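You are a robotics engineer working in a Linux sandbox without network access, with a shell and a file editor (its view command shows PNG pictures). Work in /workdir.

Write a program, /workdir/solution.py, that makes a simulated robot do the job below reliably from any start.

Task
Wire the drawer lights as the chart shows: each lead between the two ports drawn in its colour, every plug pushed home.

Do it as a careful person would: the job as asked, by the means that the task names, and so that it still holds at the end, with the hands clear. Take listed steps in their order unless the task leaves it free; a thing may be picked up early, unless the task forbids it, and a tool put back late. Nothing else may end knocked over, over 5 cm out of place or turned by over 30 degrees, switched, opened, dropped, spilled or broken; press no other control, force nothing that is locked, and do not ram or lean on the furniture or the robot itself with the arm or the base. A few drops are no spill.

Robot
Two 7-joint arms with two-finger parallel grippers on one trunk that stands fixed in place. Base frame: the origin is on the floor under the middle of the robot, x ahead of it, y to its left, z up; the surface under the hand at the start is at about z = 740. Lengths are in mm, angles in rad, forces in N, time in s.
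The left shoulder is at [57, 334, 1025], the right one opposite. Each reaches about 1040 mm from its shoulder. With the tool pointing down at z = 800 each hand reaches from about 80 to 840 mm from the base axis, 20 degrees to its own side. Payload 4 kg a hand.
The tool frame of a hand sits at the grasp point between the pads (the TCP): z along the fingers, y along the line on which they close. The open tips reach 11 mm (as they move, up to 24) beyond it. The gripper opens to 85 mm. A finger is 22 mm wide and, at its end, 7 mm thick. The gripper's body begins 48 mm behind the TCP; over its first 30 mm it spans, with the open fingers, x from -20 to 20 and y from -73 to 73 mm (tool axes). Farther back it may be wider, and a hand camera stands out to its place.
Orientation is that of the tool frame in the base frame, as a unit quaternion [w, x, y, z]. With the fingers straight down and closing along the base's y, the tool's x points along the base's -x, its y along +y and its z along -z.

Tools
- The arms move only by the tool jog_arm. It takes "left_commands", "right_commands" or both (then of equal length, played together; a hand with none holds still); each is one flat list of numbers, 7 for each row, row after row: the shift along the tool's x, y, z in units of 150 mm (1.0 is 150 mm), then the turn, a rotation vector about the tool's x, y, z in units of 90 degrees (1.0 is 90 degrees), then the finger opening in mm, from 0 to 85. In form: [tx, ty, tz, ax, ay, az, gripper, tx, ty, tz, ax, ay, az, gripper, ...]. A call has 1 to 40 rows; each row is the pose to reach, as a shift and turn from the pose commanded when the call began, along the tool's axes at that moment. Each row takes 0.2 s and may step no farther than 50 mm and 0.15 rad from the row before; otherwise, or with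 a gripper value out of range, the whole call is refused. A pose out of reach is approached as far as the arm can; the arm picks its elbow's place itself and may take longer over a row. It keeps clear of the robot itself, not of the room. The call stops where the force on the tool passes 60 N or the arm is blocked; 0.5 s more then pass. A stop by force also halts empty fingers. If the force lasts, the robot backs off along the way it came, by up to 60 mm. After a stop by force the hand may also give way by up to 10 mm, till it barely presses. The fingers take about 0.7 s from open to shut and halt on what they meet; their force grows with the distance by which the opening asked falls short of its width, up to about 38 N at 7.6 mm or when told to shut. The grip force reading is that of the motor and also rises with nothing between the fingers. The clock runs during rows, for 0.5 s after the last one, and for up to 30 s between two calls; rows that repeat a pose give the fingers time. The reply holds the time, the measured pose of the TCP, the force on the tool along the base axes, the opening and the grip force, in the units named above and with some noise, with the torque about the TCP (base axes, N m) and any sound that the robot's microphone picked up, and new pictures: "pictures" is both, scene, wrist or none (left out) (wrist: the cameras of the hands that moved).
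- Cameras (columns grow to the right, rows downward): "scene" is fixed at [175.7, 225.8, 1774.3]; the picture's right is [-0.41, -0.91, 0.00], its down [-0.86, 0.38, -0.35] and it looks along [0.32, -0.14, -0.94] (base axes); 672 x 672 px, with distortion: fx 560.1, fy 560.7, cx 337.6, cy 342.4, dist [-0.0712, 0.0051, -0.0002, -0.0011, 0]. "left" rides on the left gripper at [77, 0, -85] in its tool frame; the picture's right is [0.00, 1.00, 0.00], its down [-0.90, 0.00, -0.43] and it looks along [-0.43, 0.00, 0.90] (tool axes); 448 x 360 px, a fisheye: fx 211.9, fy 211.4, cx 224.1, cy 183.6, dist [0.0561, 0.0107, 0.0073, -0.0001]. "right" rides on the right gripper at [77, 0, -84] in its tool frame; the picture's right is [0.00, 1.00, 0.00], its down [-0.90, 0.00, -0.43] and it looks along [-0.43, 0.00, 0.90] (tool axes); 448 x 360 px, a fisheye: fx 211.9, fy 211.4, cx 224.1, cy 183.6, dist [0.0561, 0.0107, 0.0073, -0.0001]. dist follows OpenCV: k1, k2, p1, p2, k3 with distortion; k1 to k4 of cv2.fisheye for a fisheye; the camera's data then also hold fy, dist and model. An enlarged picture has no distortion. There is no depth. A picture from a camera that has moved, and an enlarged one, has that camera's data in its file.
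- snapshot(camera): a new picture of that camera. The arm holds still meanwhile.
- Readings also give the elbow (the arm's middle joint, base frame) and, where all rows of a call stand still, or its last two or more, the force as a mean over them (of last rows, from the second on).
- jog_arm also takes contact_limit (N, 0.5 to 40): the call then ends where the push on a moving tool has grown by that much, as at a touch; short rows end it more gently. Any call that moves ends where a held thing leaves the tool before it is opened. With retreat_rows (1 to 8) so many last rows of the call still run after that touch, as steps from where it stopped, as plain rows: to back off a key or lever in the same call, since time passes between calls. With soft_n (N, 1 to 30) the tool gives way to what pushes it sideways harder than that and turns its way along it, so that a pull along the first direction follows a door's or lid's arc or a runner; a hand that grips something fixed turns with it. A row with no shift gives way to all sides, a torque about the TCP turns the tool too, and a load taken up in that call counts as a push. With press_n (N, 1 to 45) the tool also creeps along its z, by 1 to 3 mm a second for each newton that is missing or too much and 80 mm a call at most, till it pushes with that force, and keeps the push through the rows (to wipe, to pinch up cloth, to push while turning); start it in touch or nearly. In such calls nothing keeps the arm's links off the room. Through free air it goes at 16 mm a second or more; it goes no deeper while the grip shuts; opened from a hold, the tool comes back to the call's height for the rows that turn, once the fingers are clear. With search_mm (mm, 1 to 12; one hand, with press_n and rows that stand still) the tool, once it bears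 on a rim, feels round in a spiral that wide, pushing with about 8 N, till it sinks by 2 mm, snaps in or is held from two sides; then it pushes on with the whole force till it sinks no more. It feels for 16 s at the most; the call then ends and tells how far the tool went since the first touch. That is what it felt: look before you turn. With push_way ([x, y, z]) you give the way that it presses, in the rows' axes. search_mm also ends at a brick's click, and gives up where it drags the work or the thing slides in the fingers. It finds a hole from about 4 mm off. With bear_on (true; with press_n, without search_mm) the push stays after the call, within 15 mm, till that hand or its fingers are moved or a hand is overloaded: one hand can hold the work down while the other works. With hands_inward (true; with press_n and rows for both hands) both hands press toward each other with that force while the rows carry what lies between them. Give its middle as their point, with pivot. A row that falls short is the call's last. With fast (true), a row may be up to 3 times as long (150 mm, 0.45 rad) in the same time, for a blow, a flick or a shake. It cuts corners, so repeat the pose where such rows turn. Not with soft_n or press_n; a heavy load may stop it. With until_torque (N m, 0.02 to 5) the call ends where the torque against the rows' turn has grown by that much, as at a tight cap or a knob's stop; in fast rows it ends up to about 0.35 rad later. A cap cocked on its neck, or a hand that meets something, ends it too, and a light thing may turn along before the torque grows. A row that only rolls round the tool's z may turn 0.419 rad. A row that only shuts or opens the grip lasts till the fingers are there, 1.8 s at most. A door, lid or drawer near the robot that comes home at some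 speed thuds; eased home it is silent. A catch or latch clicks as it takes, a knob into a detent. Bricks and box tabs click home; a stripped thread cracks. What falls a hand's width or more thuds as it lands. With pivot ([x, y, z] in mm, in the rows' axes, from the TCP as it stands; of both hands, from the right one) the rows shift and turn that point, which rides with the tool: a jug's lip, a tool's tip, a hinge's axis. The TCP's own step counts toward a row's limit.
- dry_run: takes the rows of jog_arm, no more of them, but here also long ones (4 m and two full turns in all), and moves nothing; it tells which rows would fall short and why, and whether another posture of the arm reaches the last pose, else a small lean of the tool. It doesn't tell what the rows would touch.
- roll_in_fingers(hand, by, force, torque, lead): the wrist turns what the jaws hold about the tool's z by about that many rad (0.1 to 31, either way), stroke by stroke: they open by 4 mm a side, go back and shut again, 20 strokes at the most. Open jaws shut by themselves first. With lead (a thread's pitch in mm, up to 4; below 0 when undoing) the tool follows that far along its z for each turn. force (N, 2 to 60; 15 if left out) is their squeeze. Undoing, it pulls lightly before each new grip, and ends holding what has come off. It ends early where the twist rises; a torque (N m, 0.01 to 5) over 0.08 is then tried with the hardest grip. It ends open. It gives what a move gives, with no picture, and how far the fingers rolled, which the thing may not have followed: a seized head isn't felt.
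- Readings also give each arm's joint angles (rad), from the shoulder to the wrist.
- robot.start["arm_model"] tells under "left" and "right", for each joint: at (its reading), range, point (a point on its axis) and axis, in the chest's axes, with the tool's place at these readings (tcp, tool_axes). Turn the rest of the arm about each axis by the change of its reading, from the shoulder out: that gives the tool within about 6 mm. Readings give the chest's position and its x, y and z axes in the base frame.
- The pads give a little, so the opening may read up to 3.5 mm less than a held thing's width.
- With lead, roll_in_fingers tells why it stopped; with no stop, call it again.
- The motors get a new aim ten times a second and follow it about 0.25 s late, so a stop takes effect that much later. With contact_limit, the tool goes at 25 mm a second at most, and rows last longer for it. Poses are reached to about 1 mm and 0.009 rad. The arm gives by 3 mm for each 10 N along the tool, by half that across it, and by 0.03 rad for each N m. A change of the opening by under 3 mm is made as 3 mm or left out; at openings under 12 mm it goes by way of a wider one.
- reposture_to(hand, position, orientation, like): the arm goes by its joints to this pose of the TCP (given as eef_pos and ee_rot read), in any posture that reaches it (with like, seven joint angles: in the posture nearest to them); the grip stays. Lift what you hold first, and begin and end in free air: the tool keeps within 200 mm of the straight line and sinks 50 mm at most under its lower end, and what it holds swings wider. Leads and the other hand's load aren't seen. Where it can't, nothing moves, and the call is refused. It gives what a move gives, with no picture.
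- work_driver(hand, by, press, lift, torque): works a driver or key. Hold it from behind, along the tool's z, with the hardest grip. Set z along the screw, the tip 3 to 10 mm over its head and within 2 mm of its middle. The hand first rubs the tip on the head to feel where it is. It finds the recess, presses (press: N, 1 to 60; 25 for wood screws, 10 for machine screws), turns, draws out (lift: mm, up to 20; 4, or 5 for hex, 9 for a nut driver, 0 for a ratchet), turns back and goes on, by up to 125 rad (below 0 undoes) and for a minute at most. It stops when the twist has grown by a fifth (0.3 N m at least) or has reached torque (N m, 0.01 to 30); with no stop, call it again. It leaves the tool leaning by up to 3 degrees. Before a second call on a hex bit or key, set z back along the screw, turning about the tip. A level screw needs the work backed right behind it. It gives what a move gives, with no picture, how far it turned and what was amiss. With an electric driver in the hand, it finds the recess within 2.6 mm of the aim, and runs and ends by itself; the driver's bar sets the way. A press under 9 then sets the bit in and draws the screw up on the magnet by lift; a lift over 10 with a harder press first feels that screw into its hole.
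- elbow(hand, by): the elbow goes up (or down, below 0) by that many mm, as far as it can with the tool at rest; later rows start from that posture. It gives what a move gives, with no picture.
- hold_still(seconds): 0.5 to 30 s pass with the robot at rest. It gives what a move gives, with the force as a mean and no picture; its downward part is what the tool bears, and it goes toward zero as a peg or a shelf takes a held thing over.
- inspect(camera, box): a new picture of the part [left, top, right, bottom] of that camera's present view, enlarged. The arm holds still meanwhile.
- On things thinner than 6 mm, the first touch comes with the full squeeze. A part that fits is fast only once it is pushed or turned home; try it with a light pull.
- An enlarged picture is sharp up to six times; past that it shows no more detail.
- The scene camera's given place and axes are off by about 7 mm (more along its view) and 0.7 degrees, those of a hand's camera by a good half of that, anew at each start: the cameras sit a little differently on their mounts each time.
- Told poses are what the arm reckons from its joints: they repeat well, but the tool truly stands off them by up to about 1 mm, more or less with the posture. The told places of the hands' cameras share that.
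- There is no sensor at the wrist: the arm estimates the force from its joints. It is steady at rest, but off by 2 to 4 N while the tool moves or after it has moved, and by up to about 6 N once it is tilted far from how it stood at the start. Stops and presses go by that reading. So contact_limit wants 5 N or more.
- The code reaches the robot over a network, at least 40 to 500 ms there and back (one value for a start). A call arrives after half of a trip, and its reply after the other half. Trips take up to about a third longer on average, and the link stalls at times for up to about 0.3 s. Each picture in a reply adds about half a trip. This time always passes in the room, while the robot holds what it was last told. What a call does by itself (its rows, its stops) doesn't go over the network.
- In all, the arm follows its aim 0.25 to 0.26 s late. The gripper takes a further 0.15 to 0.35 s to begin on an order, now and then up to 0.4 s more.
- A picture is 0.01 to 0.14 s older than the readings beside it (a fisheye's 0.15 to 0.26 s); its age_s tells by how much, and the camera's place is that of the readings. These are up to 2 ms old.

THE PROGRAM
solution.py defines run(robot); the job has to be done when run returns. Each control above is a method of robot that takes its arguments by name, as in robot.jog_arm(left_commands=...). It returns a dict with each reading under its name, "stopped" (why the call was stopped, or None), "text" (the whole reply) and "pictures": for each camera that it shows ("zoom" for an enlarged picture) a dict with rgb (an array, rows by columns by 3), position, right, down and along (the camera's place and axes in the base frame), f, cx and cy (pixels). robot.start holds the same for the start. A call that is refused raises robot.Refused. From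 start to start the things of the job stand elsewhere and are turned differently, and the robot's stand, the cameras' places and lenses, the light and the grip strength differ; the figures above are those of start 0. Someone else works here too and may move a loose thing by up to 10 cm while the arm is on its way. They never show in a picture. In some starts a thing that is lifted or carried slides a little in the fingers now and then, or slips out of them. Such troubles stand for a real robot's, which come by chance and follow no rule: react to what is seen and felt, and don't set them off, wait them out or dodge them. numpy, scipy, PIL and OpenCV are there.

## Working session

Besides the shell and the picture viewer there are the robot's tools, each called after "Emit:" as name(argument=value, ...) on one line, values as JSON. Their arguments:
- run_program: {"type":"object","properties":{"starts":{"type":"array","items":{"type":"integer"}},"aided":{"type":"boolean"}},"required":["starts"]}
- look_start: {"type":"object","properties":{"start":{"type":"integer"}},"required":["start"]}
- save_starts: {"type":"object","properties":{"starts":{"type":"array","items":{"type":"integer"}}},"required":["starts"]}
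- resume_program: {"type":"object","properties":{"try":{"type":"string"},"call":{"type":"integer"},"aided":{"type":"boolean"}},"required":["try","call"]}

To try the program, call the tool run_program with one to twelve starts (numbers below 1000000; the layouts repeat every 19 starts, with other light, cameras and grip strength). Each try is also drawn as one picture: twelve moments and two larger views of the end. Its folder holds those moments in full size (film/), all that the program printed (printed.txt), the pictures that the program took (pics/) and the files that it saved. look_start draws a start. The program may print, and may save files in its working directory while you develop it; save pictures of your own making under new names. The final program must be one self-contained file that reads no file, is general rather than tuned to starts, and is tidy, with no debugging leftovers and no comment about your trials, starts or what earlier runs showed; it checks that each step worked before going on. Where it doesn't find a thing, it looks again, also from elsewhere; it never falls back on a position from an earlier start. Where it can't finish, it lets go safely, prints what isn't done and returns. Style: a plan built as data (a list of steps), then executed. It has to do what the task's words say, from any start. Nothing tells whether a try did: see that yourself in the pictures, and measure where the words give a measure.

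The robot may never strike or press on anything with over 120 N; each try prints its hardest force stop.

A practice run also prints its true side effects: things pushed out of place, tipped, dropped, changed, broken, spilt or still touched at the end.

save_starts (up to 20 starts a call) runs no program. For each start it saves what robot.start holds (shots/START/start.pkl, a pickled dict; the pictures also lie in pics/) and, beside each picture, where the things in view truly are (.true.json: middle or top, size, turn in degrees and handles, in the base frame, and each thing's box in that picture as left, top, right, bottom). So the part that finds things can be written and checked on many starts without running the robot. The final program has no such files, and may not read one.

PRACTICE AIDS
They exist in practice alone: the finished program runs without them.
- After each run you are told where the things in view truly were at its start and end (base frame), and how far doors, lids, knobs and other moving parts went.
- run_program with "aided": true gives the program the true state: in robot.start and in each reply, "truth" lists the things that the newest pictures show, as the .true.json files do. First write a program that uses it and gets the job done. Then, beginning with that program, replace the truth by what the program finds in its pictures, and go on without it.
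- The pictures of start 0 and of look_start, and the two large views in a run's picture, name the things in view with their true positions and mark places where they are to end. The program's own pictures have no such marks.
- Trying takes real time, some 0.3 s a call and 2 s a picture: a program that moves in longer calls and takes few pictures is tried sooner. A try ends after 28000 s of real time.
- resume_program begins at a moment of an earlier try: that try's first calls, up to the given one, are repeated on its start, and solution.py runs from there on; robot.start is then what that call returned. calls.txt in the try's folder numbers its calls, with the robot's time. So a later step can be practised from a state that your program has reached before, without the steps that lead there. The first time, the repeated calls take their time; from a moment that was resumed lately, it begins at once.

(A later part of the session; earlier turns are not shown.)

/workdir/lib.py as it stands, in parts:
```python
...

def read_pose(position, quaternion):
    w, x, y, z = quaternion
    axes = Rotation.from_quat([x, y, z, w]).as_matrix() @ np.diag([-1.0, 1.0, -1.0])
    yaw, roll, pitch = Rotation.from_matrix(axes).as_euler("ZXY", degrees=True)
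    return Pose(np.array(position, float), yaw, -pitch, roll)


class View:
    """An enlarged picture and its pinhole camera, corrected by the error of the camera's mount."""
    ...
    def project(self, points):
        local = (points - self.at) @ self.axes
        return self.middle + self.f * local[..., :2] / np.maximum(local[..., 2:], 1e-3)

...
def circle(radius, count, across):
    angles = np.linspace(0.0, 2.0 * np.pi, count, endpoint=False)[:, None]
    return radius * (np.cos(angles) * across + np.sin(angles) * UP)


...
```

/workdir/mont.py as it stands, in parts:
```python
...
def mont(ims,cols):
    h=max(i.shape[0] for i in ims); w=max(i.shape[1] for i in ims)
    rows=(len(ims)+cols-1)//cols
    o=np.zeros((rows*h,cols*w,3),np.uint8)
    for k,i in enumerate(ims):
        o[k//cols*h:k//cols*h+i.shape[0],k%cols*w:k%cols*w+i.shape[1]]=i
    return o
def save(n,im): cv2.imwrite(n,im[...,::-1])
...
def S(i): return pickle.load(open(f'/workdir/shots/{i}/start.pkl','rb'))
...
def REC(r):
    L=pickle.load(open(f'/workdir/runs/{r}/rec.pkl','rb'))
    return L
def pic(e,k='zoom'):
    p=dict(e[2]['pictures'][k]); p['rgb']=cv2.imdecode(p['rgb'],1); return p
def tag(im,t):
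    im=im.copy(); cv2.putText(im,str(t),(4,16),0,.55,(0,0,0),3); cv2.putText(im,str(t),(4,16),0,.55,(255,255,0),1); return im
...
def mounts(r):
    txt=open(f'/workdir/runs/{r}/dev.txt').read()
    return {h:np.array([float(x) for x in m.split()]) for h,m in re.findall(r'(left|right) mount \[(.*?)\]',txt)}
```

View /workdir/v/a.png

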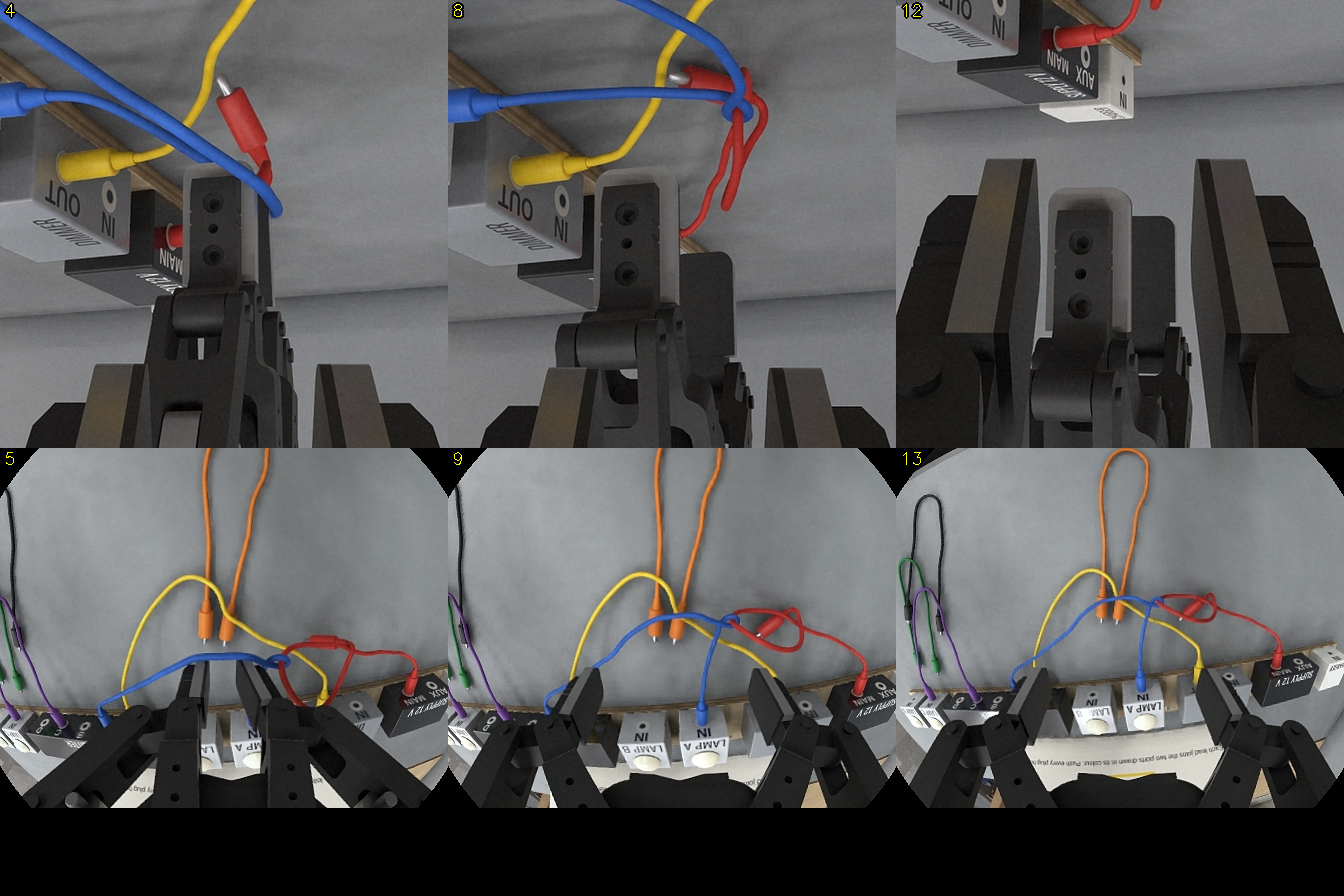

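View /workdir/v/b.png

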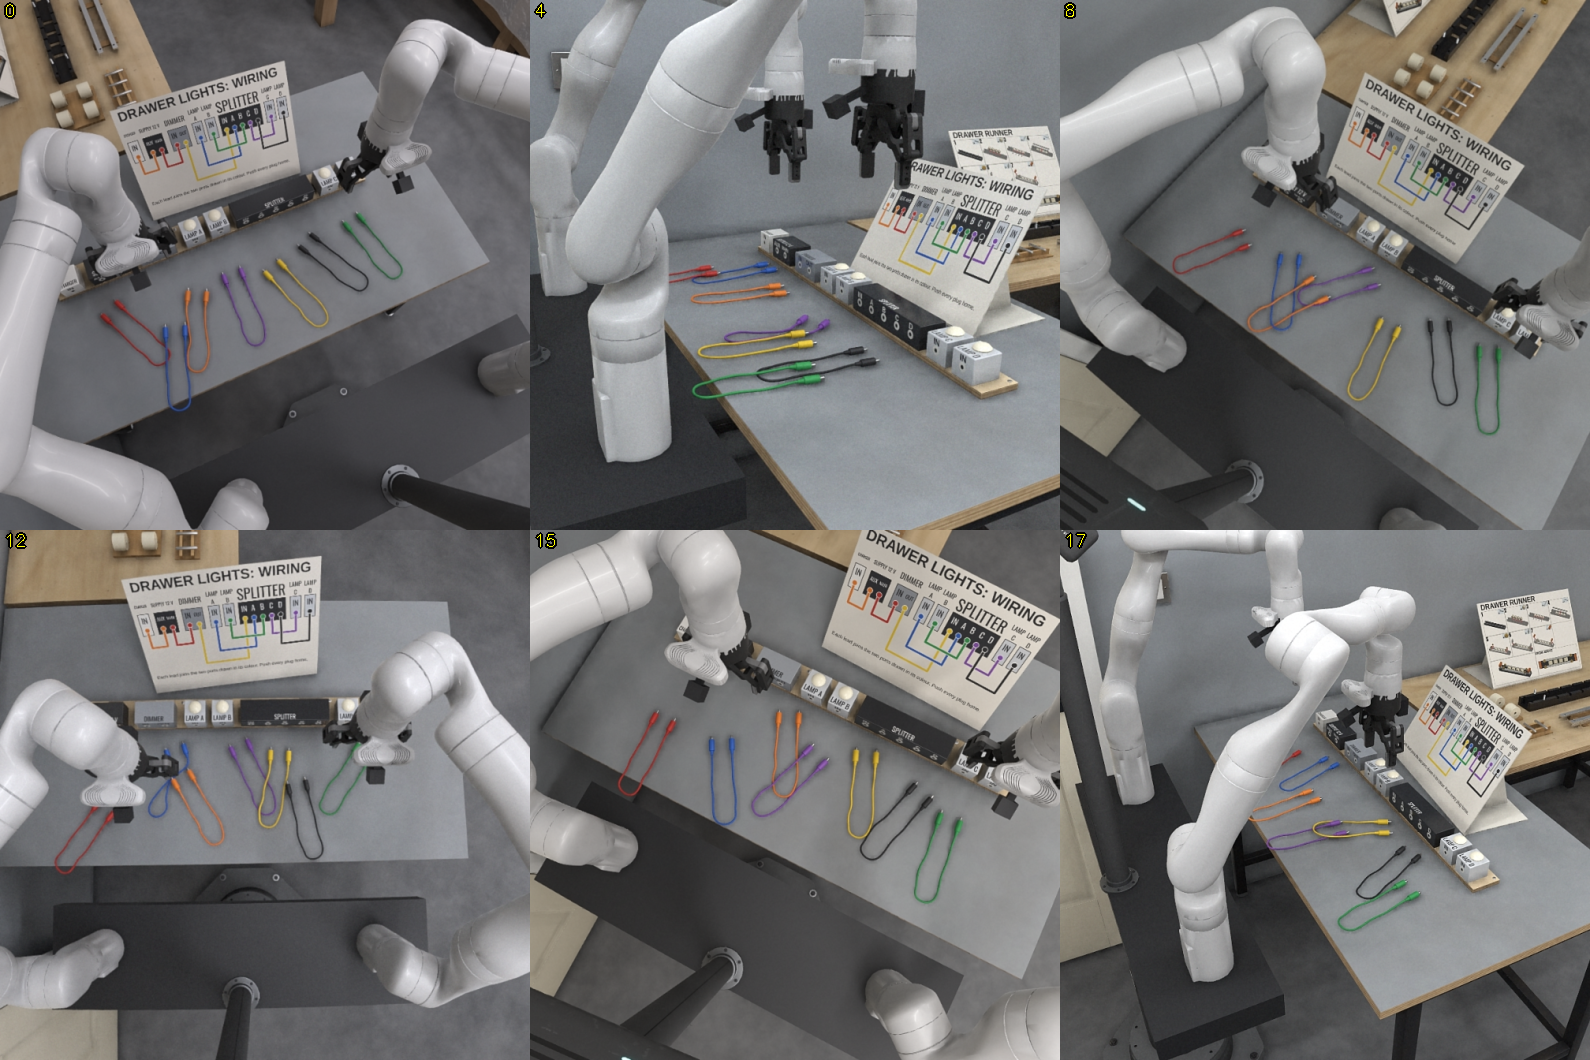

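```bash
cd /workdir && python - <<'EOF'
from mont import *
from lib import *
import re
ims=[]
for r in ('018_start7','018_start8','018_start0','018_start4'):
    L=REC(r); M=mounts(r); T=open(f'runs/{r}/dev.txt').read().splitlines()
    for k,l in enumerate(T):
        if '  pinch' in l and 'missed' in T[k+1]:
            i=int(l[1:l.index(']')]); at=np.array([float(x) for x in re.search(r'pinch \[(.*?)\]',l).group(1).split()])
            take=[t for t in T[:k] if ' take ' in t][-1]; p=np.array([float(x) for x in re.search(r'take \w+ \[(.*?)\]',take).group(1).split()])
            j=i
            while L[j][0]!='inspect': j-=1
            v=View(pic(L[j]),M[L[j][1]['camera']]); im=v.rgb.copy(); u=v.project(at).astype(int)
            cv2.circle(im,tuple(u),5,(255,255,255),1); cv2.circle(im,tuple(v.project(p).astype(int)),3,(0,255,255),1)
            im=cv2.copyMakeBorder(im,90,90,90,90,0)[u[1]:u[1]+180,u[0]:u[0]+180]
            ims.append(tag(cv2.resize(im,None,fx=1.75,fy=1.75),f"{r[-1]}:{i} {take.split()[2]} dz{l.split()[-1]} op{L[i+1][2]['left_opening']},{L[i+1][2]['right_opening']}"))
print(len(ims)); save('v/a.png',mont(ims[:15],5))
# table extents
for s in (0,12,15):
    p=S(s)['pictures']['scene']
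    px={0:[(487,262),(364,72),(60,445)],12:[(467,858-530),(447,602-530),(10,866-530)],15:[(1022-530,978-530),(545-530,752-530)]}[s]
    A=np.array([p['right'],p['down'],p['along']]).T; K=np.array([[p['f'],0,p['cx']],[0,p['fy'],p['cy']],[0,0,1]])
    n=cv2.undistortPoints(np.array(px,float)[:,None]*672/530,K,np.array(p['dist']))[:,0]; r=np.c_[n,np.ones(len(n))]@A.T
    print(s,(p['position']+r*((740-p['position'][2])/r[:,2:])).round())
EOF
grep -h "left mount" -A3 runs/018_start0/dev.txt | head -3
```

```text
19
0 [[ 317. -458.  740.]
 [ 998. -471.  740.]
 [ 336.  657.  740.]]
12 [[ 252. -560.  740.]
 [ 945. -568.  740.]
 [ 265.  600.  740.]]
15 [[ 215. -571.  740.]
 [ 188.  595.  740.]]
[53] left mount [-2.49  0.26 -5.5  -0.4  -0.06  0.38] [[655.  654.6 654.7 654.6 654.4 654.3 654.2 654.  653.9 653.9 653.9]
 [523.8 448.8 403.8 323.8 278.8 200.9 133.9  63.8  21.8 -20.2 -62.3]
 [774.3 774.7 774.5 774.5 774.6 774.5 774.5 774.6 774.7 774.7 774.7]]
```

View /workdir/v/a.png

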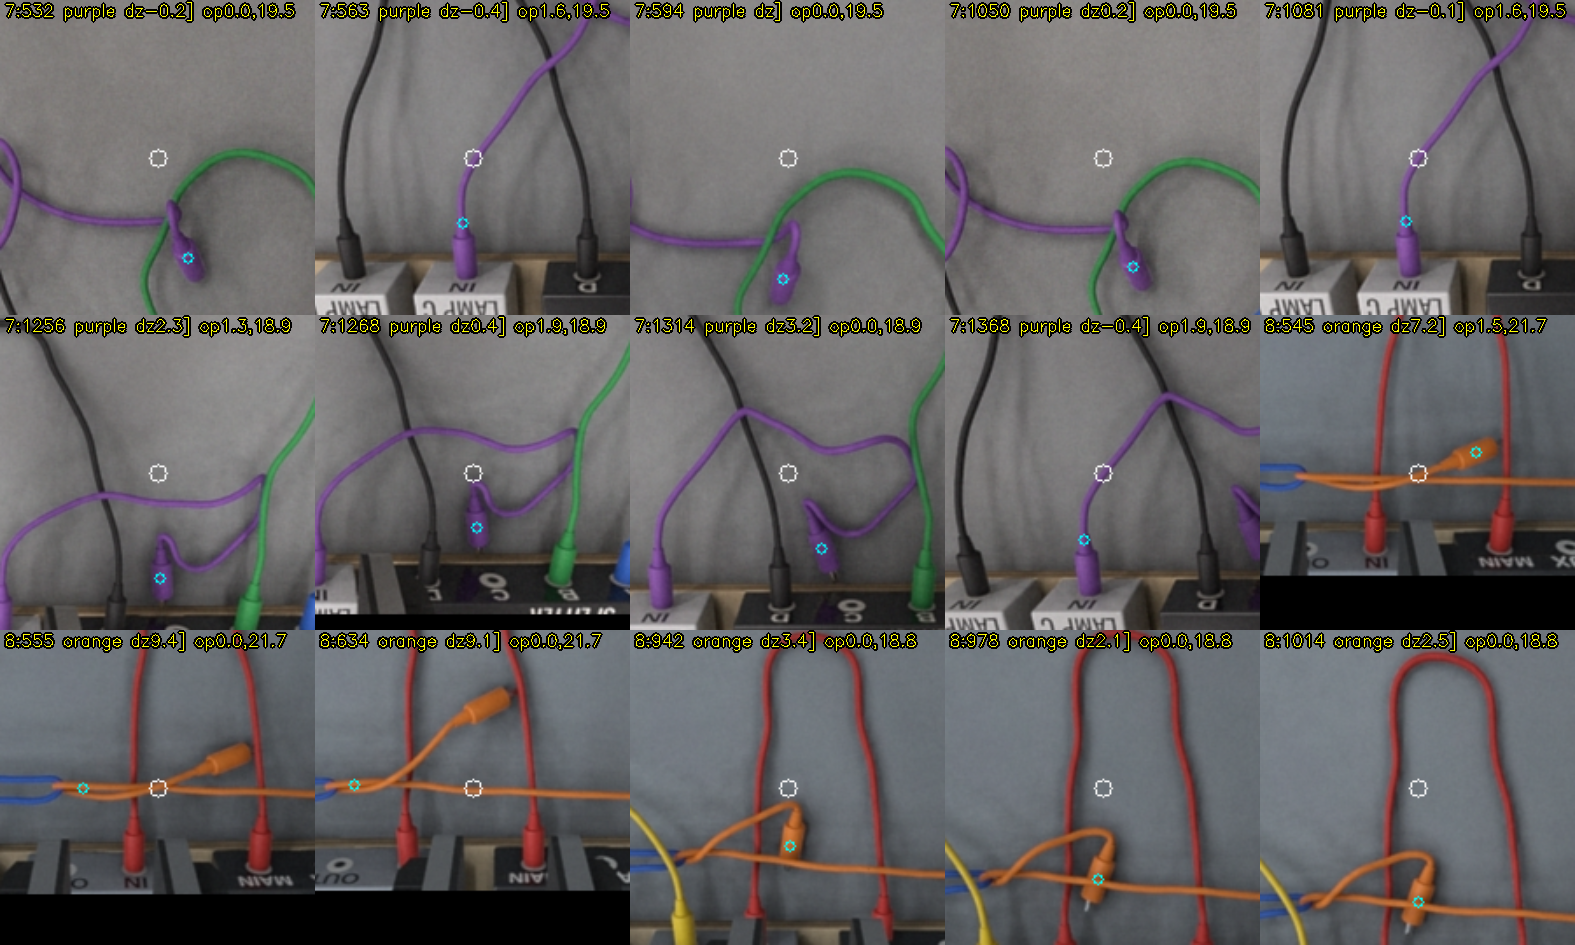

